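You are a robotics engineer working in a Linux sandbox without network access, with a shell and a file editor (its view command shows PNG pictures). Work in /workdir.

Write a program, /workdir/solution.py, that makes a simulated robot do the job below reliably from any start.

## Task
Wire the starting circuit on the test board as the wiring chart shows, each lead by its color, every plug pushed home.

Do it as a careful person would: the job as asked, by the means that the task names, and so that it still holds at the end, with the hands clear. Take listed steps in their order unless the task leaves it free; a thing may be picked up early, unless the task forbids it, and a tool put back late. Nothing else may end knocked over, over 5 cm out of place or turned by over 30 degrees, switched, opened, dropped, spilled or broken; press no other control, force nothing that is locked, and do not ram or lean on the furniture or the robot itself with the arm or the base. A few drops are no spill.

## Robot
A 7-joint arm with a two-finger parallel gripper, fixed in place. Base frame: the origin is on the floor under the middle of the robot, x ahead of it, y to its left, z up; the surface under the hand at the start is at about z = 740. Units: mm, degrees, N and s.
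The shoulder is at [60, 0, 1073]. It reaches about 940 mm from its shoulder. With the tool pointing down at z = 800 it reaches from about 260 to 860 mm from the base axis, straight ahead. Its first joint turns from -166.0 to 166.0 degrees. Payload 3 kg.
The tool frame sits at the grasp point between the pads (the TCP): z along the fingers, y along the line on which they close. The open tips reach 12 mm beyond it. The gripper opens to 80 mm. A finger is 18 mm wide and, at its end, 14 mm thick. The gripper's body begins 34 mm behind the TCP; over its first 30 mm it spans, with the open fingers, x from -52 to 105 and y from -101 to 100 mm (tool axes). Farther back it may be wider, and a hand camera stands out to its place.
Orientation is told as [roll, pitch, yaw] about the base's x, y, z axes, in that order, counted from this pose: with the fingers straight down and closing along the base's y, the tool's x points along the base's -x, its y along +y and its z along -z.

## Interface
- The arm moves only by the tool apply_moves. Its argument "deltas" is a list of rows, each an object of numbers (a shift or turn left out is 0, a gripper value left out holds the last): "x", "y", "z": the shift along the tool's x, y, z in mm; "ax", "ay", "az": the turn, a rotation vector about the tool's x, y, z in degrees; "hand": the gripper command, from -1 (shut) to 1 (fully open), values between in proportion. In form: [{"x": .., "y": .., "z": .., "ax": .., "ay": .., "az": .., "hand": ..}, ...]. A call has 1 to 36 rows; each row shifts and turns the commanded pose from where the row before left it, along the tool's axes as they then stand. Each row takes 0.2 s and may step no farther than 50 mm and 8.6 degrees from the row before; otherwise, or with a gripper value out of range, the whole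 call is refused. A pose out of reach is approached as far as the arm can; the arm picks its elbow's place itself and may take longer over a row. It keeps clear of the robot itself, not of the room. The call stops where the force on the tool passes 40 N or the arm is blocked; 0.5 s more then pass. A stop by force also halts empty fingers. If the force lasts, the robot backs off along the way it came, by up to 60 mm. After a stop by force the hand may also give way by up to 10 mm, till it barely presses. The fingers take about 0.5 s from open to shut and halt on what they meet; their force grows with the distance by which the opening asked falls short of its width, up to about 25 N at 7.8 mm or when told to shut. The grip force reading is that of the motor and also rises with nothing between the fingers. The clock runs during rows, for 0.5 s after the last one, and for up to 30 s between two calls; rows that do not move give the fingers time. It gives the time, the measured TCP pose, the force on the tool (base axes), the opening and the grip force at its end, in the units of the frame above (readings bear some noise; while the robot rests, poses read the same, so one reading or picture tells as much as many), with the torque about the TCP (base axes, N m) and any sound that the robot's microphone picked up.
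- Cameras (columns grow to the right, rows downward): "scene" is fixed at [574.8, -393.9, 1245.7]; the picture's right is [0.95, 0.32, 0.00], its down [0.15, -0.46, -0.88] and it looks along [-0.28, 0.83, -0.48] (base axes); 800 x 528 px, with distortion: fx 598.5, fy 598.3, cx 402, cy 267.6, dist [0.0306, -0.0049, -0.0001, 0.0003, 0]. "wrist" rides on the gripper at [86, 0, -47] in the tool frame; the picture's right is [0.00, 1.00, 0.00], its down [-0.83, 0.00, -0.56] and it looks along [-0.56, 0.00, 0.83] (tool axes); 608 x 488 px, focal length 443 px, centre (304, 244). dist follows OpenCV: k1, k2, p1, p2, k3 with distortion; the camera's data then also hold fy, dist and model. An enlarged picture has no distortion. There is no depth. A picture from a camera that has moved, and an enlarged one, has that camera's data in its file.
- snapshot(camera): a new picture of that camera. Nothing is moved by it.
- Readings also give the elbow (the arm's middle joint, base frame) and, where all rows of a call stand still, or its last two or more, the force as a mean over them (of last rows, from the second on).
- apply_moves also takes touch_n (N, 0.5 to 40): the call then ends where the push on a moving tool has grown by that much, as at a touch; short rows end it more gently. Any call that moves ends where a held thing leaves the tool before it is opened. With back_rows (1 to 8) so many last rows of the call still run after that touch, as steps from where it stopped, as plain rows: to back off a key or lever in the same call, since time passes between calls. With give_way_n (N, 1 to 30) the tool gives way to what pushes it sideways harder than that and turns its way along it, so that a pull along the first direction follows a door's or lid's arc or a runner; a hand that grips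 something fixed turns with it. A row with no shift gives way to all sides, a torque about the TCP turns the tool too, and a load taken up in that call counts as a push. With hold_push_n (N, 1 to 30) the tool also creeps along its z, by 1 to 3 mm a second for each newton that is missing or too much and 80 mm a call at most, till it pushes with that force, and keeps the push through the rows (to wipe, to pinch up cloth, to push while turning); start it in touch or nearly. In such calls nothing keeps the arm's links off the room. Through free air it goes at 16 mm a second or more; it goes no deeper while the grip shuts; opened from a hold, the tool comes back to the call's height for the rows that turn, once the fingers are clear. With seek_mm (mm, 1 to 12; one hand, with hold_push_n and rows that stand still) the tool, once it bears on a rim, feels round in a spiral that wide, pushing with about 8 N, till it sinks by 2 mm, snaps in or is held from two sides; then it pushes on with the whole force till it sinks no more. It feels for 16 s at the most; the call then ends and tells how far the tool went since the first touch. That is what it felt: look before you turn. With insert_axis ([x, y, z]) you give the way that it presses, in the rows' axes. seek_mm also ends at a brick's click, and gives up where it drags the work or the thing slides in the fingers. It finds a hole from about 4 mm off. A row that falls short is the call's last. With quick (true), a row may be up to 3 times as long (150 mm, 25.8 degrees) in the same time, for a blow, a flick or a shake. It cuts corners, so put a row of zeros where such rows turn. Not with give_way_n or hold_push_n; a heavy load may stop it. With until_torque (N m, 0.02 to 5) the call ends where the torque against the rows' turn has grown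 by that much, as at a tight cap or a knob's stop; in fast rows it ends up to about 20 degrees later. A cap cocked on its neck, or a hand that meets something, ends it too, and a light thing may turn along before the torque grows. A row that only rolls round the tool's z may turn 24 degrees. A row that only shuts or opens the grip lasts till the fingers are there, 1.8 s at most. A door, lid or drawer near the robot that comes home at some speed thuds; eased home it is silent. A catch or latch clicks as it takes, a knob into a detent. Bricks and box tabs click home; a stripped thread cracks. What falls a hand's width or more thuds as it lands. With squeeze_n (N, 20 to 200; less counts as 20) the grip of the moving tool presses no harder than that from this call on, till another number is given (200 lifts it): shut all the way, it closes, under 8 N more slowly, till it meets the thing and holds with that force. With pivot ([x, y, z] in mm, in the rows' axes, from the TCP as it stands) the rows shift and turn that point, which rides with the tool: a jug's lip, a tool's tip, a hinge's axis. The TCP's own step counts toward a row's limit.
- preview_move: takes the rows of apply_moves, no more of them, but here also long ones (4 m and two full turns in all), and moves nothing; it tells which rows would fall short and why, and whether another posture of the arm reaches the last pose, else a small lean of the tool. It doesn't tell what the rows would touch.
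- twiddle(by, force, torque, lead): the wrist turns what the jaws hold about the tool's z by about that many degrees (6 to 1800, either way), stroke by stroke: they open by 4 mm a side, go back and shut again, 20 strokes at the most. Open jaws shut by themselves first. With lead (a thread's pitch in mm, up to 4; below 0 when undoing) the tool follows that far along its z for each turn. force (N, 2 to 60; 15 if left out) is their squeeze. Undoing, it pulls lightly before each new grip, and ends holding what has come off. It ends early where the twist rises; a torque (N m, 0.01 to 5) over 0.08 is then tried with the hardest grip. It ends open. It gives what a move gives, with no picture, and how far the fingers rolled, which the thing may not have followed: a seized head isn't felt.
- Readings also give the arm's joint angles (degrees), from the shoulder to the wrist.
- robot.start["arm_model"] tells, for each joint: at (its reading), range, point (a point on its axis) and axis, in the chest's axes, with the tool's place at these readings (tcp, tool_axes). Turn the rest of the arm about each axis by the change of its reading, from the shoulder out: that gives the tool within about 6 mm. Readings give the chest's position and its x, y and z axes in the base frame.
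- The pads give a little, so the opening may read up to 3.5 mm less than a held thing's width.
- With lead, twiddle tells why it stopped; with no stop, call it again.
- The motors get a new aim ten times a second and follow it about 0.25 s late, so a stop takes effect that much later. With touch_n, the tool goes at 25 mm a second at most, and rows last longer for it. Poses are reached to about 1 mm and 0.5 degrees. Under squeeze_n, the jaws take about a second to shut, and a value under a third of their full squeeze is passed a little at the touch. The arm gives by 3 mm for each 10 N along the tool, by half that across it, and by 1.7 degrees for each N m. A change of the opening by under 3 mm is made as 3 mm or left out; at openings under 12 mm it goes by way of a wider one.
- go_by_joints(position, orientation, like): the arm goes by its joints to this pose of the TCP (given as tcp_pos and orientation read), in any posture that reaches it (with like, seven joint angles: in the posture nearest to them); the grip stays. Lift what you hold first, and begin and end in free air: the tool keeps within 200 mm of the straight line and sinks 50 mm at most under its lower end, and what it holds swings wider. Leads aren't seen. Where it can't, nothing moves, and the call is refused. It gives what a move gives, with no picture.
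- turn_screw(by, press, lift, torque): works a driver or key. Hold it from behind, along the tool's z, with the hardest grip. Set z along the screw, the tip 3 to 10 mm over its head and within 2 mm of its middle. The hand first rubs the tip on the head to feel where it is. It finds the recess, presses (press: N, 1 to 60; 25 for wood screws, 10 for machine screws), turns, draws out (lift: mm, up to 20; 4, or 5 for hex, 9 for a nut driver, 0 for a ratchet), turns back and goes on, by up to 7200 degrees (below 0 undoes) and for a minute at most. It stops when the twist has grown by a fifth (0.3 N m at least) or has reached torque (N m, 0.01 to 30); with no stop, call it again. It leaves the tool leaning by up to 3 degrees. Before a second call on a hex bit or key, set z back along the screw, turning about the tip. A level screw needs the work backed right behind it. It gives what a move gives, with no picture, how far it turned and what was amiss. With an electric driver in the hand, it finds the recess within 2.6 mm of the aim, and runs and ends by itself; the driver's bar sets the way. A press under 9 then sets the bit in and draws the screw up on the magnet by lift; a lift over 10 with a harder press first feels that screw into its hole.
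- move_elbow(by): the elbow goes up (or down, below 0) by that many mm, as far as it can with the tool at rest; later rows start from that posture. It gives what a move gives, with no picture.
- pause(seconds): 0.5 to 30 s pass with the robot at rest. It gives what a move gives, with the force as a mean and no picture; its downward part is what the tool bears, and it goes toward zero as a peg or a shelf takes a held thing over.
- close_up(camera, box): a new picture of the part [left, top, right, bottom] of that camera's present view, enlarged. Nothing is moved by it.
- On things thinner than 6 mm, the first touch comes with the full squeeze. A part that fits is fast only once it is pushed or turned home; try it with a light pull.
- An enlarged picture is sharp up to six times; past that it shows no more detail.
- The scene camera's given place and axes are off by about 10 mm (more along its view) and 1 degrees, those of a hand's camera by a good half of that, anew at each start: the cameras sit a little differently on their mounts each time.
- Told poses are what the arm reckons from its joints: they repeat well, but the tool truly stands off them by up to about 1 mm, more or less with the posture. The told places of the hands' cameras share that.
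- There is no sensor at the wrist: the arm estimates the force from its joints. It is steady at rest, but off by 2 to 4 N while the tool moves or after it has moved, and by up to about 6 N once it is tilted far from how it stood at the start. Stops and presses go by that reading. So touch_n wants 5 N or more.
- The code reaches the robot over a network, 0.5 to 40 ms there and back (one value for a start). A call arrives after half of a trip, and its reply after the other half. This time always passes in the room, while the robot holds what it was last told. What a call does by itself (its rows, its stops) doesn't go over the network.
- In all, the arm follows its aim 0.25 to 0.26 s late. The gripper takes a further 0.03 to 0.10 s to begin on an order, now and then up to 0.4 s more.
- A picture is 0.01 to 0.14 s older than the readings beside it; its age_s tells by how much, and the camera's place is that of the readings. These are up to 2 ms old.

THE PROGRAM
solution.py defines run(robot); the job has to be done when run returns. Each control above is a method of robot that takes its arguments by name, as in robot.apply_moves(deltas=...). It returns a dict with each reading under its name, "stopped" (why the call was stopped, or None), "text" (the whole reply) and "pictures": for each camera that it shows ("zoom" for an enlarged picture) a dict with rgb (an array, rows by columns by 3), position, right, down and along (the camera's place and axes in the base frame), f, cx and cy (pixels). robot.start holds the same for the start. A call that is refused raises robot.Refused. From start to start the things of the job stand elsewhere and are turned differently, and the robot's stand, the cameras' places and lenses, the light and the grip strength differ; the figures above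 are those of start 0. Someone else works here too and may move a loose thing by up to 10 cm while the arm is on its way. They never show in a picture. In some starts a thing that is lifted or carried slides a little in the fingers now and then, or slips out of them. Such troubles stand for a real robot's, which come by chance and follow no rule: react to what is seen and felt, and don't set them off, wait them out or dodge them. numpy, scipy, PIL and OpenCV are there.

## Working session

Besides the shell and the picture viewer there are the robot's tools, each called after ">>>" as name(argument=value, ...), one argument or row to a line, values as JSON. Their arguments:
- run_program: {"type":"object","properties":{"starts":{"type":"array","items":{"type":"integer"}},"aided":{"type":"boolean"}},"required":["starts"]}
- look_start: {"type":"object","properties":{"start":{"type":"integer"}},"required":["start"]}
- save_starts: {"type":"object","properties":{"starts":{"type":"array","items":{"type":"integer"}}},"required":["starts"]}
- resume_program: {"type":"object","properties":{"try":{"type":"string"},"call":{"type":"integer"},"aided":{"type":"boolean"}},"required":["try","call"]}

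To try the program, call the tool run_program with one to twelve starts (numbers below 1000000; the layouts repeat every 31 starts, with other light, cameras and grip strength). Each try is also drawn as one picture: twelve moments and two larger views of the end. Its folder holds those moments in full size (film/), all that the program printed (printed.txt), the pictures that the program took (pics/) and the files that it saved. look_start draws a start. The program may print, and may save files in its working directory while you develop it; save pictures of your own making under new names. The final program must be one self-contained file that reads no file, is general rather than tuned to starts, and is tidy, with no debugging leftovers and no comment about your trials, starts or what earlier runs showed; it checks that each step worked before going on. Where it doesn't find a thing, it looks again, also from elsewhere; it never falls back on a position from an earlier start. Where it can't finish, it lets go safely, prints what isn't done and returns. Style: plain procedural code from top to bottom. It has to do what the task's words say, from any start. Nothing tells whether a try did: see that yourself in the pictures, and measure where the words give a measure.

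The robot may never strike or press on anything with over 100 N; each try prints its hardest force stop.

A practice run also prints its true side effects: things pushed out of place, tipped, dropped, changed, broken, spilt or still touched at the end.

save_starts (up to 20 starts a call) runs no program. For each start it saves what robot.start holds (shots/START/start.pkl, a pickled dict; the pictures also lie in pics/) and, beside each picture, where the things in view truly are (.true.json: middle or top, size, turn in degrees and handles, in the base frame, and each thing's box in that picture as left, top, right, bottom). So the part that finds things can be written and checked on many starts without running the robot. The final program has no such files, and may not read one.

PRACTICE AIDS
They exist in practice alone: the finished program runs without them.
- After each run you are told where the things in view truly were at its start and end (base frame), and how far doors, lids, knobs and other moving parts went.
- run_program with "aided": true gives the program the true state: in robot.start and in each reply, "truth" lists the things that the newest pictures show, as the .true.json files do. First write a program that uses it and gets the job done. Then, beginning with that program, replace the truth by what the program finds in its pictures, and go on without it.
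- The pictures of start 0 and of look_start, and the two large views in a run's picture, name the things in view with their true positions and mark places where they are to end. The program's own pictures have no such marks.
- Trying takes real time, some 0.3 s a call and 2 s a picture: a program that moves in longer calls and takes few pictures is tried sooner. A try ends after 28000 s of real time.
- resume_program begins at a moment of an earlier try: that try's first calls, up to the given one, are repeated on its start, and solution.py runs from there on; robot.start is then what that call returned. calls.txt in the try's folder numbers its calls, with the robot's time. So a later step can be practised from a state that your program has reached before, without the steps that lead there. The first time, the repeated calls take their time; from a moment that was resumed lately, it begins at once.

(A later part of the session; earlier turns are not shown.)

>>> run_program(
  starts=[162,163,164,165,166,167,168,169,170,171],
)

```text
start 162: the program ran to its end; ended at 1102 s after 743 calls; force stops 0; side effects: none; picture: runs/089_start162/film.png
truly, at the start (base frame, mm): red jumper lead middle [396.0, 105.0, 743.0]; red bullet plug middle [279.0, 155.0, 746.0], turned -103.0 degrees; red bullet plug middle [269.0, 112.0, 746.0], turned -103.0 degrees; white jumper lead middle [551.0, -440.0, 743.0]; white bullet plug middle [425.0, -437.0, 746.0], turned -82.0 degrees; white bullet plug middle [430.0, -480.0, 746.0], turned -78.0 degrees; yellow jumper lead middle [551.0, 87.0, 743.0]; yellow bullet plug middle [440.0, 147.0, 746.0], turned -113.0 degrees; yellow bullet plug middle [423.0, 106.0, 746.0], turned -113.0 degrees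; green jumper lead middle [463.0, 298.0, 743.0]; green bullet plug middle [341.0, 334.0, 746.0], turned -96.0 degrees; green bullet plug middle [336.0, 291.0, 746.0], turned -96.0 degrees; black jumper lead middle [585.0, -374.0, 743.0]; black bullet plug middle [457.0, -346.0, 746.0], turned -96.0 degrees; black bullet plug middle [464.0, -378.0, 746.0], turned -101.0 degrees; wiring chart middle [723.0, -77.0, 873.0], turned -100.0 degrees
truly, at the end (base frame, mm): red jumper lead middle [417.0, -45.0, 867.0]; red bullet plug middle [506.0, 6.0, 813.0], turned -95.0 degrees; red bullet plug middle [416.0, 23.0, 791.0], turned 110.0 degrees; white jumper lead middle [382.0, -109.0, 809.0]; white bullet plug middle [416.0, -201.0, 791.0], turned 36.0 degrees; white bullet plug middle [416.0, -19.0, 791.0], turned -45.0 degrees; yellow jumper lead middle [366.0, -153.0, 803.0]; yellow bullet plug middle [416.0, -243.0, 791.0], turned 49.0 degrees; yellow bullet plug middle [416.0, -89.0, 791.0], turned -95.0 degrees; green jumper lead middle [411.0, -186.0, 808.0]; green bullet plug middle [506.0, -164.0, 797.0], turned -58.0 degrees; green bullet plug middle [416.0, -131.0, 791.0], turned 100.0 degrees; black jumper lead middle [469.0, -97.0, 812.0]; black bullet plug middle [506.0, -36.0, 813.0], turned -75.0 degrees; black bullet plug middle [506.0, -206.0, 797.0], turned -99.0 degrees; wiring chart middle [723.0, -77.0, 873.0], turned -100.0 degrees
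All five leads are wired and every plug is home.

start 163: the program ran to its end; ended at 1256 s after 821 calls; force stops 0; side effects: none; picture: runs/089_start163/film.png
truly, at the start (base frame, mm): red jumper lead middle [234.0, 595.0, 743.0]; red bullet plug middle [107.0, 582.0, 746.0], turned -77.0 degrees; red bullet plug middle [120.0, 541.0, 746.0], turned -73.0 degrees; white jumper lead middle [705.0, 225.0, 743.0]; white bullet plug middle [594.0, 162.0, 746.0], turned -51.0 degrees; white bullet plug middle [621.0, 128.0, 746.0], turned -51.0 degrees; yellow jumper lead middle [225.0, 523.0, 744.0]; yellow bullet plug middle [145.0, 422.0, 746.0], turned -29.0 degrees; yellow bullet plug middle [185.0, 403.0, 746.0], turned -30.0 degrees; green jumper lead middle [110.0, 576.0, 743.0]; green bullet plug middle [-17.0, 573.0, 746.0], turned -79.0 degrees; green bullet plug middle [-9.0, 530.0, 746.0], turned -79.0 degrees; black jumper lead middle [507.0, 195.0, 743.0]; black bullet plug middle [381.0, 174.0, 746.0], turned -71.0 degrees; black bullet plug middle [396.0, 133.0, 746.0], turned -71.0 degrees
truly, at the end (base frame, mm): red jumper lead middle [267.0, 432.0, 814.0]; red bullet plug middle [354.0, 504.0, 813.0], turned 115.0 degrees; red bullet plug middle [278.0, 452.0, 791.0], turned -120.0 degrees; white jumper lead middle [350.0, 332.0, 796.0]; white bullet plug middle [436.0, 293.0, 791.0], turned -25.0 degrees; white bullet plug middle [308.0, 422.0, 791.0], turned -91.0 degrees; yellow jumper lead middle [429.0, 306.0, 832.0]; yellow bullet plug middle [466.0, 264.0, 791.0], turned -14.0 degrees; yellow bullet plug middle [357.0, 373.0, 791.0], turned -47.0 degrees; green jumper lead middle [403.0, 318.0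, 801.0]; green bullet plug middle [387.0, 343.0, 791.0], turned -36.0 degrees; green bullet plug middle [474.0, 383.0, 797.0], turned 127.0 degrees; black jumper lead middle [405.0, 372.0, 849.0]; black bullet plug middle [383.0, 473.0, 813.0], turned 60.0 degrees; black bullet plug middle [504.0, 354.0, 797.0], turned 125.0 degrees; wiring chart middle [579.0, 649.0, 873.0], turned -28.0 degrees
All five leads are wired and every plug is home.

start 164: the program ran to its end; ended at 1915 s after 1532 calls; force stops 0; side effects: none; picture: runs/089_start164/film.png
truly, at the start (base frame, mm): red jumper lead middle [592.0, 256.0, 744.0]; red bullet plug middle [471.0, 277.0, 746.0], turned -90.0 degrees; red bullet plug middle [461.0, 234.0, 746.0], turned -86.0 degrees; white jumper lead middle [662.0, -354.0, 743.0]; white bullet plug middle [539.0, -390.0, 746.0], turned -64.0 degrees; white bullet plug middle [559.0, -429.0, 746.0], turned -64.0 degrees; yellow jumper lead middle [581.0, 133.0, 743.0]; yellow bullet plug middle [472.0, 173.0, 746.0], turned -120.0 degrees; yellow bullet plug middle [450.0, 135.0, 746.0], turned -120.0 degrees; green jumper lead middle [692.0, 288.0, 743.0]; green bullet plug middle [585.0, 370.0, 746.0], turned -120.0 degrees; green bullet plug middle [589.0, 338.0, 746.0], turned -134.0 degrees; black jumper lead middle [728.0, -267.0, 743.0]; black bullet plug middle [603.0, -293.0, 746.0], turned -68.0 degrees; black bullet plug middle [619.0, -334.0, 746.0], turned -68.0 degrees
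truly, at the end (base frame, mm): red jumper lead middle [585.0, 106.0, 827.0]; red bullet plug middle [656.0, 56.0, 813.0], turned 20.0 degrees; red bullet plug middle [566.0, 73.0, 791.0], turned 110.0 degrees; white jumper lead middle [628.0, -58.0, 830.0]; white bullet plug middle [566.0, 31.0, 791.0], turned -124.0 degrees; white bullet plug middle [566.0, -151.0, 791.0], turned -69.0 degrees; yellow jumper lead middle [567.0, -72.0, 824.0]; yellow bullet plug middle [566.0, -193.0, 791.0], turned 48.0 degrees; yellow bullet plug middle [566.0, -39.0, 793.0], turned -87.0 degrees; green jumper lead middle [578.0, -35.0, 820.0]; green bullet plug middle [656.0, -114.0, 797.0], turned 59.0 degrees; green bullet plug middle [566.0, -81.0, 791.0], turned -81.0 degrees; black jumper lead middle [617.0, -77.0, 835.0]; black bullet plug middle [656.0, 14.0, 813.0], turned -70.0 degrees; black bullet plug middle [656.0, -156.0, 797.0], turned -5.0 degrees; wiring chart middle [909.0, -166.0, 873.0], turned -75.0 degrees
Not done. Empty sockets: none
Plugs that may not be home: BLADE IN

start 165: the program ran to its end; ended at 1808 s after 1429 calls; force stops 0; side effects: none; picture: runs/089_start165/film.png
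truly, at the start (base frame, mm): red jumper lead middle [158.0, 714.0, 743.0]; red bullet plug middle [53.0, 642.0, 746.0], turned -46.0 degrees; red bullet plug middle [83.0, 610.0, 746.0], turned -46.0 degrees; white jumper lead middle [576.0, 251.0, 743.0]; white bullet plug middle [477.0, 170.0, 746.0], turned -41.0 degrees; white bullet plug middle [510.0, 141.0, 746.0], turned -41.0 degrees; yellow jumper lead middle [110.0, 591.0, 743.0]; yellow bullet plug middle [1.0, 524.0, 746.0], turned -48.0 degrees; yellow bullet plug middle [30.0, 491.0, 746.0], turned -48.0 degrees; green jumper lead middle [7.0, 655.0, 743.0]; green bullet plug middle [-112.0, 626.0, 746.0], turned -77.0 degrees; green bullet plug middle [-102.0, 583.0, 746.0], turned -77.0 degrees; black jumper lead middle [427.0, 226.0, 743.0]; black bullet plug middle [300.0, 230.0, 746.0], turned -86.0 degrees; black bullet plug middle [306.0, 188.0, 746.0], turned -82.0 degrees
truly, at the end (base frame, mm): red jumper lead middle [214.0, 436.0, 828.0]; red bullet plug middle [248.0, 539.0, 813.0], turned -84.0 degrees; red bullet plug middle [172.0, 487.0, 791.0], turned 155.0 degrees; white jumper lead middle [242.0, 375.0, 801.0]; white bullet plug middle [330.0, 329.0, 791.0], turned 178.0 degrees; white bullet plug middle [202.0, 457.0, 791.0], turned -90.0 degrees; yellow jumper lead middle [259.0, 321.0, 798.0]; yellow bullet plug middle [360.0, 299.0, 791.0], turned 70.0 degrees; yellow bullet plug middle [251.0, 408.0, 791.0], turned -140.0 degrees; green jumper lead middle [275.0, 371.0, 795.0]; green bullet plug middle [281.0, 378.0, 793.0], turned -33.0 degrees; green bullet plug middle [368.0, 419.0, 797.0], turned 86.0 degrees; black jumper lead middle [296.0, 439.0, 825.0];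 black bullet plug middle [277.0, 509.0, 813.0], turned 0.0 degrees; black bullet plug middle [397.0, 389.0, 797.0], turned 84.0 degrees; wiring chart middle [501.0, 571.0, 873.0], turned -47.0 degrees
Not done. Empty sockets: none
Plugs that may not be home: BLADE OUT

start 166: the program ran to its end; ended at 1182 s after 799 calls; force stops 0; side effects: none; picture: runs/089_start166/film.png
truly, at the start (base frame, mm): red jumper lead middle [100.0, 705.0, 743.0]; red bullet plug middle [8.0, 617.0, 746.0], turned -36.0 degrees; red bullet plug middle [43.0, 591.0, 746.0], turned -36.0 degrees; white jumper lead middle [654.0, 243.0, 743.0]; white bullet plug middle [543.0, 181.0, 746.0], turned -51.0 degrees; white bullet plug middle [570.0, 147.0, 746.0], turned -51.0 degrees; yellow jumper lead middle [113.0, 512.0, 743.0]; yellow bullet plug middle [68.0, 432.0, 746.0], turned -63.0 degrees; yellow bullet plug middle [87.0, 393.0, 746.0], turned -63.0 degrees; green jumper lead middle [-21.0, 697.0, 743.0]; green bullet plug middle [-138.0, 647.0, 746.0], turned -57.0 degrees; green bullet plug middle [-114.0, 610.0, 746.0], turned -57.0 degrees; black jumper lead middle [432.0, 265.0, 743.0]; black bullet plug middle [320.0, 203.0, 746.0], turned -51.0 degrees; black bullet plug middle [348.0, 169.0, 746.0], turned -51.0 degrees; wiring chart middle [615.0, 580.0, 873.0], turned -44.0 degrees
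truly, at the end (base frame, mm): red jumper lead middle [220.0, 442.0, 876.0]; red bullet plug middle [248.0, 539.0, 813.0], turned -45.0 degrees; red bullet plug middle [172.0, 487.0, 791.0], turned 155.0 degrees; white jumper lead middle [243.0, 366.0, 794.0]; white bullet plug middle [330.0, 329.0, 791.0], turned -19.0 degrees; white bullet plug middle [202.0, 458.0, 790.0], turned -90.0 degrees; yellow jumper lead middle [304.0, 328.0, 840.0]; yellow bullet plug middle [360.0, 299.0, 791.0], turned -15.0 degrees; yellow bullet plug middle [251.0, 408.0, 791.0], turned -50.0 degrees; green jumper lead middle [299.0, 353.0, 801.0]; green bullet plug middle [281.0, 379.0, 791.0], turned -35.0 degrees; green bullet plug middle [368.0, 419.0, 797.0], turned 125.0 degrees; black jumper lead middle [297.0, 408.0, 847.0]; black bullet plug middle [277.0, 509.0, 813.0], turned 60.0 degrees; black bullet plug middle [397.0, 389.0, 797.0], turned 126.0 degrees; wiring chart middle [615.0, 580.0, 873.0], turned -44.0 degrees
All five leads are wired and every plug is home.

start 167: the program ran to its end; ended at 1258 s after 866 calls; force stops 0; side effects: none; picture: runs/089_start167/film.png
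truly, at the start (base frame, mm): red jumper lead middle [466.0, 348.0, 743.0]; red bullet plug middle [372.0, 435.0, 746.0], turned -123.0 degrees; red bullet plug middle [348.0, 397.0, 746.0], turned -123.0 degrees; white jumper lead middle [568.0, -353.0, 743.0]; white bullet plug middle [461.0, -284.0, 746.0], turned -113.0 degrees; white bullet plug middle [444.0, -324.0, 746.0], turned -113.0 degrees; yellow jumper lead middle [374.0, 152.0, 772.0]; yellow bullet plug middle [295.0, 243.0, 746.0], turned -128.0 degrees; yellow bullet plug middle [268.0, 209.0, 746.0], turned -128.0 degrees; green jumper lead middle [358.0, 445.0, 745.0]; green bullet plug middle [291.0, 390.0, 746.0], turned -89.0 degrees; green bullet plug middle [293.0, 346.0, 746.0], turned -89.0 degrees; black jumper lead middle [428.0, -109.0, 743.0]; black bullet plug middle [301.0, -81.0, 746.0], turned -83.0 degrees; black bullet plug middle [307.0, -125.0, 746.0], turned -83.0 degrees
truly, at the end (base frame, mm): red jumper lead middle [417.0, 150.0, 847.0]; red bullet plug middle [506.0, 206.0, 813.0], turned -90.0 degrees; red bullet plug middle [416.0, 223.0, 791.0], turned 110.0 degrees; white jumper lead middle [364.0, 90.0, 824.0]; white bullet plug middle [416.0, -1.0, 791.0], turned 133.0 degrees; white bullet plug middle [416.0, 181.0, 791.0], turned -135.0 degrees; yellow jumper lead middle [416.0, 25.0, 813.0]; yellow bullet plug middle [416.0, 111.0, 791.0], turned -96.0 degrees; yellow bullet plug middle [416.0, -43.0, 791.0], turned -40.0 degrees; green jumper lead middle [412.0, 46.0, 795.0]; green bullet plug middle [416.0, 69.0, 791.0], turned -79.0 degrees; green bullet plug middle [506.0, 36.0, 797.0], turned 123.0 degrees; black jumper lead middle [456.0, 74.0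, 845.0]; black bullet plug middle [506.0, 164.0, 812.0], turned -75.0 degrees; black bullet plug middle [506.0, -6.0, 797.0], turned 20.0 degrees; wiring chart middle [749.0, 46.0, 873.0], turned -101.0 degrees
All five leads are wired and every plug is home.

start 168: the program ran to its end; ended at 1116 s after 709 calls; force stops 0; side effects: none; picture: runs/089_start168/film.png
truly, at the start (base frame, mm): red jumper lead middle [554.0, 207.0, 743.0]; red bullet plug middle [450.0, 280.0, 746.0], turned -115.0 degrees; red bullet plug middle [431.0, 240.0, 746.0], turned -115.0 degrees; white jumper lead middle [713.0, -333.0, 743.0]; white bullet plug middle [588.0, -305.0, 746.0], turned -93.0 degrees; white bullet plug middle [586.0, -349.0, 746.0], turned -93.0 degrees; yellow jumper lead middle [561.0, 65.0, 769.0]; yellow bullet plug middle [471.0, 138.0, 746.0], turned -121.0 degrees; yellow bullet plug middle [448.0, 101.0, 746.0], turned -121.0 degrees; green jumper lead middle [755.0, 333.0, 743.0]; green bullet plug middle [627.0, 342.0, 746.0], turned -84.0 degrees; green bullet plug middle [632.0, 298.0, 746.0], turned -84.0 degrees; black jumper lead middle [539.0, -253.0, 749.0]; black bullet plug middle [456.0, -169.0, 746.0], turned -125.0 degrees; black bullet plug middle [431.0, -205.0, 746.0], turned -125.0 degrees
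truly, at the end (base frame, mm): red jumper lead middle [564.0, 12.0, 879.0]; red bullet plug middle [656.0, 56.0, 813.0], turned -105.0 degrees; red bullet plug middle [566.0, 73.0, 791.0], turned 109.0 degrees; white jumper lead middle [630.0, -61.0, 805.0]; white bullet plug middle [566.0, 31.0, 791.0], turned -127.0 degrees; white bullet plug middle [566.0, -151.0, 791.0], turned -70.0 degrees; yellow jumper lead middle [522.0, -128.0, 825.0]; yellow bullet plug middle [566.0, -39.0, 791.0], turned 85.0 degrees; yellow bullet plug middle [566.0, -193.0, 791.0], turned -69.0 degrees; green jumper lead middle [576.0, -44.0, 820.0]; green bullet plug middle [656.0, -114.0, 797.0], turned 80.0 degrees; green bullet plug middle [566.0, -81.0, 791.0], turned -80.0 degrees; black jumper lead middle [640.0, -112.0, 845.0]; black bullet plug middle [656.0, 14.0, 813.0], turned 14.0 degrees; black bullet plug middle [656.0, -156.0, 797.0], turned 69.0 degrees; wiring chart middle [921.0, -6.0, 873.0], turned -73.0 degrees
All five leads are wired and every plug is home.

start 169: the program ran to its end; ended at 1197 s after 799 calls; force stops 0; side effects: none; picture: runs/089_start169/film.png
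truly, at the start (base frame, mm): red jumper lead middle [212.0, 709.0, 743.0]; red bullet plug middle [102.0, 646.0, 746.0], turned -53.0 degrees; red bullet plug middle [128.0, 611.0, 746.0], turned -53.0 degrees; white jumper lead middle [635.0, 120.0, 743.0]; white bullet plug middle [513.0, 80.0, 746.0], turned -62.0 degrees; white bullet plug middle [534.0, 41.0, 746.0], turned -62.0 degrees; yellow jumper lead middle [197.0, 553.0, 743.0]; yellow bullet plug middle [78.0, 522.0, 746.0], turned -74.0 degrees; yellow bullet plug middle [90.0, 480.0, 746.0], turned -74.0 degrees; green jumper lead middle [169.0, 699.0, 745.0]; green bullet plug middle [41.0, 703.0, 746.0], turned -84.0 degrees; green bullet plug middle [49.0, 662.0, 746.0], turned -75.0 degrees; black jumper lead middle [544.0, 314.0, 743.0]; black bullet plug middle [450.0, 225.0, 746.0], turned -33.0 degrees; black bullet plug middle [487.0, 201.0, 746.0], turned -33.0 degrees
truly, at the end (base frame, mm): red jumper lead middle [255.0, 549.0, 819.0]; red bullet plug middle [318.0, 539.0, 813.0], turned 45.0 degrees; red bullet plug middle [243.0, 487.0, 791.0], turned 155.0 degrees; white jumper lead middle [308.0, 363.0, 799.0]; white bullet plug middle [401.0, 329.0, 791.0], turned -24.0 degrees; white bullet plug middle [272.0, 458.0, 791.0], turned -90.0 degrees; yellow jumper lead middle [331.0, 319.0, 854.0]; yellow bullet plug middle [322.0, 408.0, 791.0], turned -49.0 degrees; yellow bullet plug middle [431.0, 299.0, 791.0], turned -105.0 degrees; green jumper lead middle [390.0, 337.0, 820.0]; green bullet plug middle [438.0, 419.0, 797.0], turned 145.0 degrees; green bullet plug middle [352.0, 378.0, 791.0], turned -123.0 degrees; black jumper lead middle [371.0, 405.0, 854.0];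 black bullet plug middle [348.0, 509.0, 813.0], turned 60.0 degrees; black bullet plug middle [468.0, 389.0, 797.0], turned 155.0 degrees; wiring chart middle [580.0, 642.0, 873.0], turned -60.0 degrees
All five leads are wired and every plug is home.

start 170: the program ran to its end; ended at 1072 s after 701 calls; force stops 0; side effects: none; picture: runs/089_start170/film.png
truly, at the start (base frame, mm): red jumper lead middle [435.0, 433.0, 743.0]; red bullet plug middle [319.0, 423.0, 746.0], turned -69.0 degrees; red bullet plug middle [309.0, 378.0, 746.0], turned -73.0 degrees; white jumper lead middle [593.0, -363.0, 743.0]; white bullet plug middle [497.0, -280.0, 746.0], turned -121.0 degrees; white bullet plug middle [474.0, -318.0, 746.0], turned -121.0 degrees; yellow jumper lead middle [504.0, 287.0, 743.0]; yellow bullet plug middle [398.0, 337.0, 746.0], turned -122.0 degrees; yellow bullet plug middle [375.0, 300.0, 746.0], turned -122.0 degrees; green jumper lead middle [494.0, 500.0, 743.0]; green bullet plug middle [356.0, 502.0, 746.0], turned -84.0 degrees; green bullet plug middle [387.0, 478.0, 746.0], turned -100.0 degrees; black jumper lead middle [433.0, -228.0, 743.0]; black bullet plug middle [328.0, -164.0, 746.0], turned -120.0 degrees; black bullet plug middle [306.0, -202.0, 746.0], turned -120.0 degrees
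truly, at the end (base frame, mm): red jumper lead middle [409.0, 182.0, 886.0]; red bullet plug middle [506.0, 206.0, 813.0], turned -85.0 degrees; red bullet plug middle [416.0, 223.0, 791.0], turned 20.0 degrees; white jumper lead middle [379.0, 94.0, 797.0]; white bullet plug middle [416.0, 181.0, 791.0], turned -41.0 degrees; white bullet plug middle [416.0, -1.0, 791.0], turned 120.0 degrees; yellow jumper lead middle [425.0, 72.0, 826.0]; yellow bullet plug middle [416.0, -43.0, 791.0], turned 140.0 degrees; yellow bullet plug middle [416.0, 111.0, 791.0], turned -95.0 degrees; green jumper lead middle [403.0, 43.0, 806.0]; green bullet plug middle [506.0, 36.0, 797.0], turned 70.0 degrees; green bullet plug middle [416.0, 69.0, 791.0], turned -169.0 degrees; black jumper lead middle [468.0, 92.0, 838.0]; black bullet plug middle [506.0, -6.0, 797.0], turned 80.0 degrees; black bullet plug middle [506.0, 164.0, 812.0], turned -75.0 degrees; wiring chart middle [755.0, -39.0, 873.0], turned -85.0 degrees
All five leads are wired and every plug is home.

start 171: the program ran to its end; ended at 1230 s after 823 calls; force stops 0; side effects: none; picture: runs/089_start171/film.png
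truly, at the start (base frame, mm): red jumper lead middle [214.0, 592.0, 743.0]; red bullet plug middle [115.0, 512.0, 746.0], turned -40.0 degrees; red bullet plug middle [149.0, 483.0, 746.0], turned -40.0 degrees; white jumper lead middle [759.0, 79.0, 743.0]; white bullet plug middle [632.0, 63.0, 746.0], turned -73.0 degrees; white bullet plug middle [645.0, 21.0, 746.0], turned -73.0 degrees; yellow jumper lead middle [264.0, 491.0, 743.0]; yellow bullet plug middle [199.0, 387.0, 746.0], turned -28.0 degrees; yellow bullet plug middle [238.0, 366.0, 746.0], turned -28.0 degrees; green jumper lead middle [236.0, 665.0, 743.0]; green bullet plug middle [144.0, 577.0, 746.0], turned -36.0 degrees; green bullet plug middle [179.0, 551.0, 746.0], turned -36.0 degrees; black jumper lead middle [498.0, 162.0, 743.0]; black bullet plug middle [375.0, 164.0, 746.0], turned -43.0 degrees; black bullet plug middle [407.0, 134.0, 746.0], turned -43.0 degrees; wiring chart middle [542.0, 581.0, 873.0], turned -46.0 degrees
truly, at the end (base frame, mm): red jumper lead middle [338.0, 386.0, 899.0]; red bullet plug middle [389.0, 468.0, 813.0], turned -94.0 degrees; red bullet plug middle [313.0, 417.0, 791.0], turned 155.0 degrees; white jumper lead middle [412.0, 341.0, 802.0]; white bullet plug middle [472.0, 258.0, 791.0], turned 155.0 degrees; white bullet plug middle [343.0, 387.0, 791.0], turned -90.0 degrees; yellow jumper lead middle [405.0, 301.0, 828.0]; yellow bullet plug middle [501.0, 228.0, 791.0], turned -15.0 degrees; yellow bullet plug middle [393.0, 338.0, 791.0], turned 130.0 degrees; green jumper lead middle [459.0, 383.0, 821.0]; green bullet plug middle [422.0, 308.0, 791.0], turned 145.0 degrees; green bullet plug middle [509.0, 348.0, 797.0], turned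 -99.0 degrees; black jumper lead middle [455.0, 349.0, 844.0]; black bullet plug middle [539.0, 318.0, 797.0], turned 91.0 degrees; black bullet plug middle [419.0, 439.0, 813.0], turned -95.0 degrees; wiring chart middle [542.0, 581.0, 873.0], turned -46.0 degrees
All five leads are wired and every plug is home.
```

```bash
cd /workdir && ls src && wc -l src/*.py
```

```text
10_head.py
15_dbg.py
20_geom.py
30_board.py
40_arm.py
45_calib.py
50_plugs.py
55_hold.py
60_plan.py
70_act.py
80_check.py
90_run.py
   61 src/10_head.py
   50 src/15_dbg.py
  107 src/20_geom.py
   49 src/30_board.py
  287 src/40_arm.py
  146 src/45_calib.py
  198 src/50_plugs.py
   52 src/55_hold.py
  234 src/60_plan.py
  437 src/70_act.py
  178 src/80_check.py
   61 src/90_run.py
 1860 total
```

```bash
cd /workdir && cat src/80_check.py
```

```text
# ---------------------------------------------------------------- checking the board

def socket_views(job):
    """Slanting views of the board from several sides, and for each socket that was filled, enlarged ones."""
    wholes, views = [], {name: [] for name in job["seated"]}
    for side in (-140, -90, -40, 30, 100):
        swing = wrap(job["board"][3] + side - bearing(job["board"]) - 180, 45)
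        goals = (viewpoint(job, from_board(job["board"], [0, 0, 50]), 310, swing, tilt) for tilt in (-15, -8, 0))
        goal = next((goal for goal in goals if min(room_at(job, fixed_solids(job), *goal, 80)) > 8), None)
        if goal is None or not travel(job, goal, opening=80):
            continue
        wholes.append(photograph(job))
        for name in views:
            pixel = project(wholes[-1], from_board(job["board"], SOCKETS[name]) + 18 * UP)
            if np.all((pixel > [61, 49]) & (pixel < [547, 439])):
                views[name].append(photograph(job, [*(pixel - [60, 48]), *(pixel + [60, 48])], steady=True))
                dbg("   zoom", name, side, DBG["n"])  # DBG
    return wholes, views


def standing_outline(eye, foot, yaw):
    """Points on the outline of an upright plug's body as eye sees it, and their outward directions."""
    axes, half, points, normals = spin(yaw), np.array([4.5, 4.5, BODY / 2 - 1.5]), [], []
    sight = (eye - foot - BODY / 2 * UP) @ axes
    for edge, one, other in ((0, 1, 2), (1, 2, 0), (2, 0, 1)):
        for side in (-1, 1):
            middle = np.zeros(3)
            middle[[one, other]] = side * np.sign(sight[[one, other]]) * [1, -1] * half[[one, other]]
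            normal = np.cross(np.eye(3)[edge], sight)
            normal *= np.sign(normal @ middle) / np.linalg.norm(normal)
            points += [middle + 1.5 * normal + share * half[edge] * np.eye(3)[edge] for share in np.linspace(-1, 1, 10)]
            normals += [normal] * 10
    return foot + BODY / 2 * UP + np.array(points) @ axes.T, np.array(normals) @ axes.T


def mouth_shows(view, image, foot):
    """Whether the edges of a socket's ring and hole show, which a plug that is home hides."""
    outward = np.array([toward(bearing(view["eye"] - foot) + turn) for turn in range(-50, 51, 10)])
    steps = edge_steps(view, image, foot + np.multiply.outer(np.arange(1.5, 4.1, 0.5), outward), outward, 0.35)
    return np.minimum(np.linalg.norm(steps, axis=2), 0.6).mean() > 0.3


def fit_standing(job, socket, views):
    """How the plug in a socket stands: (how surely that is seen, its height above home, its yaw)."""
    foot = from_board(job["board"], SOCKETS[socket])
    images = [cv2.GaussianBlur(log_colours(view), (0, 0), 1.2) for view in views]

    def scores(poses):
        """A pose is the shift of the body's foot, its yaw, and how far its top leans along x and y."""
        yaws, which = np.unique(poses[:, 3], return_inverse=True)
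        total = -0.02 * (poses[:, :2] ** 2).sum(1)
        for view, image in zip(views, images):
            outlines = np.array([standing_outline(view["eye"], foot, yaw) for yaw in yaws])
            points, normals = outlines[which, 0], outlines[which, 1]
            points += poses[:, None, :3] + (points[..., 2:] - foot[2]) / BODY * (poses[:, None, 4:] @ np.eye(3)[:2])
            steps = np.linalg.norm(edge_steps(view, image, points, normals, 0.35), axis=2)
            total += np.sqrt(np.minimum(steps / 0.6, 1.0)).mean(1) / len(views)
        return total

    leans = [size * toward(turn)[:2] for size, gap in ((0, 360), (0.9, 60), (2.0, 30)) for turn in range(0, 360, gap)]
    levels = [np.array([(*(lean * height / BODY), height, yaw, *lean)
                        for yaw in range(0, 90, 6) for lean in (leans if height >= 3 else leans[:7])])
              for height in (*np.arange(-1, 3, 0.5), *range(3, 12))]
    starts = np.array([poses[scores(poses).argmax()] for poses in levels])
    score, pose = climb_best(scores, starts, 4, [0.3, 0.3, 0.3, 3, 0.4, 0.4], 8)
    bare = np.mean([mouth_shows(view, image, foot) for view, image in zip(views, images)]) > 0.5
    dbg("   standing", socket, score, pose, bare)  # DBG
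    return 0.0 if bare and pose[2] < 1.5 else score, pose[2], pose[3]


# Shapes that a cable may have, counted from a socket's mouth: passing by on the side of +x, or leaving a plug that way.
PASSING = np.array([[(gap + bend * along ** 2, along, 1) for along in range(-14, 15, 2)]
                    for gap in range(1, 9) for bend in np.linspace(-0.036, 0.036, 7)])
SLOPES = np.radians([np.clip(bend * (np.arange(18) - rise), 0, most) for rise in (0, 2, 4, 6)
                     for bend in (3, 5, 7, 10, 14, 19, 25) for most in (45, 70, 95, 125, 160)])
LEAVING = 37 * UP + 3 * np.dstack([np.sin(SLOPES), 0 * SLOPES, np.cos(SLOPES)]).cumsum(1)[:, 4:]


def cable_bearing(views, mouth, shapes, colours):
    """The turn about a socket at which the views best show a cable of one of these shapes and colours."""
    lines = mouth + [shapes @ spin(turn).T for turn in range(0, 360, 10)]
    hues = np.array([np.subtract(COLOURS[name], 0.9 * np.mean(COLOURS[name])) for name in colours])
    total = np.zeros((36, len(shapes), len(hues)))
    for view in views:
        image = cv2.GaussianBlur(log_colours(view), (0, 0), 0.8) @ hues.T / np.linalg.norm(hues, axis=1)
        normals = np.cross(np.gradient(lines, axis=2), lines - view["eye"])
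        normals /= np.linalg.norm(normals, axis=3, keepdims=True)
        steps = [edge_steps(view, image, lines + 1.9 * outward, outward, 1.4) for outward in (normals, -normals)]
        total += ramp(np.minimum(*steps), 0.1, 0.5).mean(2)
    dbg("cable side", total.max((1, 2)).argmax() * 10, total.max((0, 1)) / len(views), np.unravel_index(total.argmax(), total.shape)[1])  # DBG
    return 10.0 * total.max((1, 2)).argmax()


def reseat(job, socket, home):
    """Pulls out a plug that stands on a cable, rakes the cable away with its pin and pushes the plug home."""
    if not (shift(job, PIN * UP, step=0.8) and shift(job, 25 * UP, step=4) and holding(job)):
        return False
    side = cable_bearing([photograph(job)], from_board(job["board"], SOCKETS[socket]), PASSING, COLOURS)
    solids = fixed_solids(job, without=socket)
    for aside in (9, -9):
        ways = ([(home[0] + spin(side + veer) @ [ahead, aside, PIN + up], *home[1:])
                 for ahead, up in ((-7, 10), (-7, -2.5), (reach, -2.5), (reach, 10))]
                for reach in (35, 25, 17) for veer in (0, 30, -30))
        way = next((way for way in ways if min(min(room_at(job, solids, *goal, 12)) for goal in way) > 2), [])
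        dbg("rake", wrap(side - job["board"][3]), [to_board(job["board"], goal[0]).round().tolist() for goal in way[1:3]])  # DBG
        if way and settle(job, way[0]):
            for leg in np.diff([goal[0] for goal in way], axis=0):
                shift(job, leg, step=2.5, touch_n=20)
    move(job, raised(home, PIN + 10), step=10)
    photograph(job)  # DBG
    return push_home(job, socket, home, 0.0)


def press_heading(job, socket, yaw, views):
    """The heading for taking a seated plug from above: by its faces, with its cable running out between the fingers."""
    mouth, solids = from_board(job["board"], SOCKETS[socket]), fixed_solids(job, without=socket)
    cable = cable_bearing(views, mouth, LEAVING, [colour for colour, ends in job["circuit"].items() if socket in ends])

    def value(heading):
        fingers, hand, margin = room_at(job, solids, mouth + BODY * UP, heading, 0.0, 23)
        room = min(2 * fingers, hand, margin - 3, 14) + 0.05 * min(hand, margin, 40)
        return room - 0.025 * abs(wrap(4 * (heading - yaw))) - 0.03 * abs(wrap(2 * (heading - cable)))

    dbg("from above", socket, "cable", wrap(cable - job["board"][3]), wrap(max(yaw + np.arange(0, 360, 6), key=value) - job["board"][3]))  # DBG
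    return max(yaw + np.arange(0, 360, 6), key=value)


def press(job, socket, heading, height, again):
    """Grips a plug that stands high and pushes it home; if that has been tried before, it is pulled out first.

    Gives how far it still sank, or None if there is no plug.
    """
    grip, sunk = (from_board(job["board"], SOCKETS[socket]) + (BODY - 1 + height) * UP, heading, 0.0), PIN
    if travel(job, raised(grip, 120), opening=22) and settle(job, grip, 8.0):
        job["heard"] = ""
        set_grip(job, 0)
        if not holding(job):
            sunk = None
        elif not again and "pop" not in job["heard"]:
            sunk = push_further(job)
            if height - sunk > 3:
                wiggle(job, socket)
                push_further(job)
                sunk = grip[0][2] - tool_pose(job)[0][2]
        elif reseat(job, socket, raised(tool_state(job), -height)):
            sunk = 0.0
        dbg("pressed", sunk, job["reading"]["grip_width"])  # DBG
    let_go(job)
    return sunk


def check_board(job):
    """Looks at every plug that was put in, presses those that stand high and strikes off those that are out.

    Gives the sockets whose plugs it could not confirm to be home.
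    """
    pressed, doubtful = {}, []
    for rounds_left in range(6, -1, -1):
        job["popped"] = False
        wholes, views = socket_views(job)
        seen = {name: fit_standing(job, name, views[name]) if views[name] else (0.0, 0.0, 0.0) for name in views}
        clear = {name: height for name, (score, height, _) in seen.items() if score > 0.65}
        level = np.clip(np.percentile(list(clear.values()) or [0], 35), -0.2, 0.6)
        dbg_truth(job, True); dbg("check", level, {name: "%.2f %.1f" % (score, height - level) for name, (score, height, _) in seen.items()})  # DBG
        firm = [name for name, sunk in pressed.items() if sunk < 1.5]
        doubtful = [name for name in seen
                    if (clear[name] - level > (1.3 if name in firm else 0.9) if name in clear else name not in firm)]
        if not doubtful or not rounds_left:
            break
        for name in doubtful:
            height, yaw = (clear[name] - level, seen[name][2]) if name in clear else (2.0, job["seated"][name])
            heading = press_heading(job, name, yaw, wholes)
            pressed[name] = press(job, name, heading, height, name in pressed and name in clear)
            if pressed[name] is None:
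                del job["seated"][name], pressed[name]
    return doubtful
```

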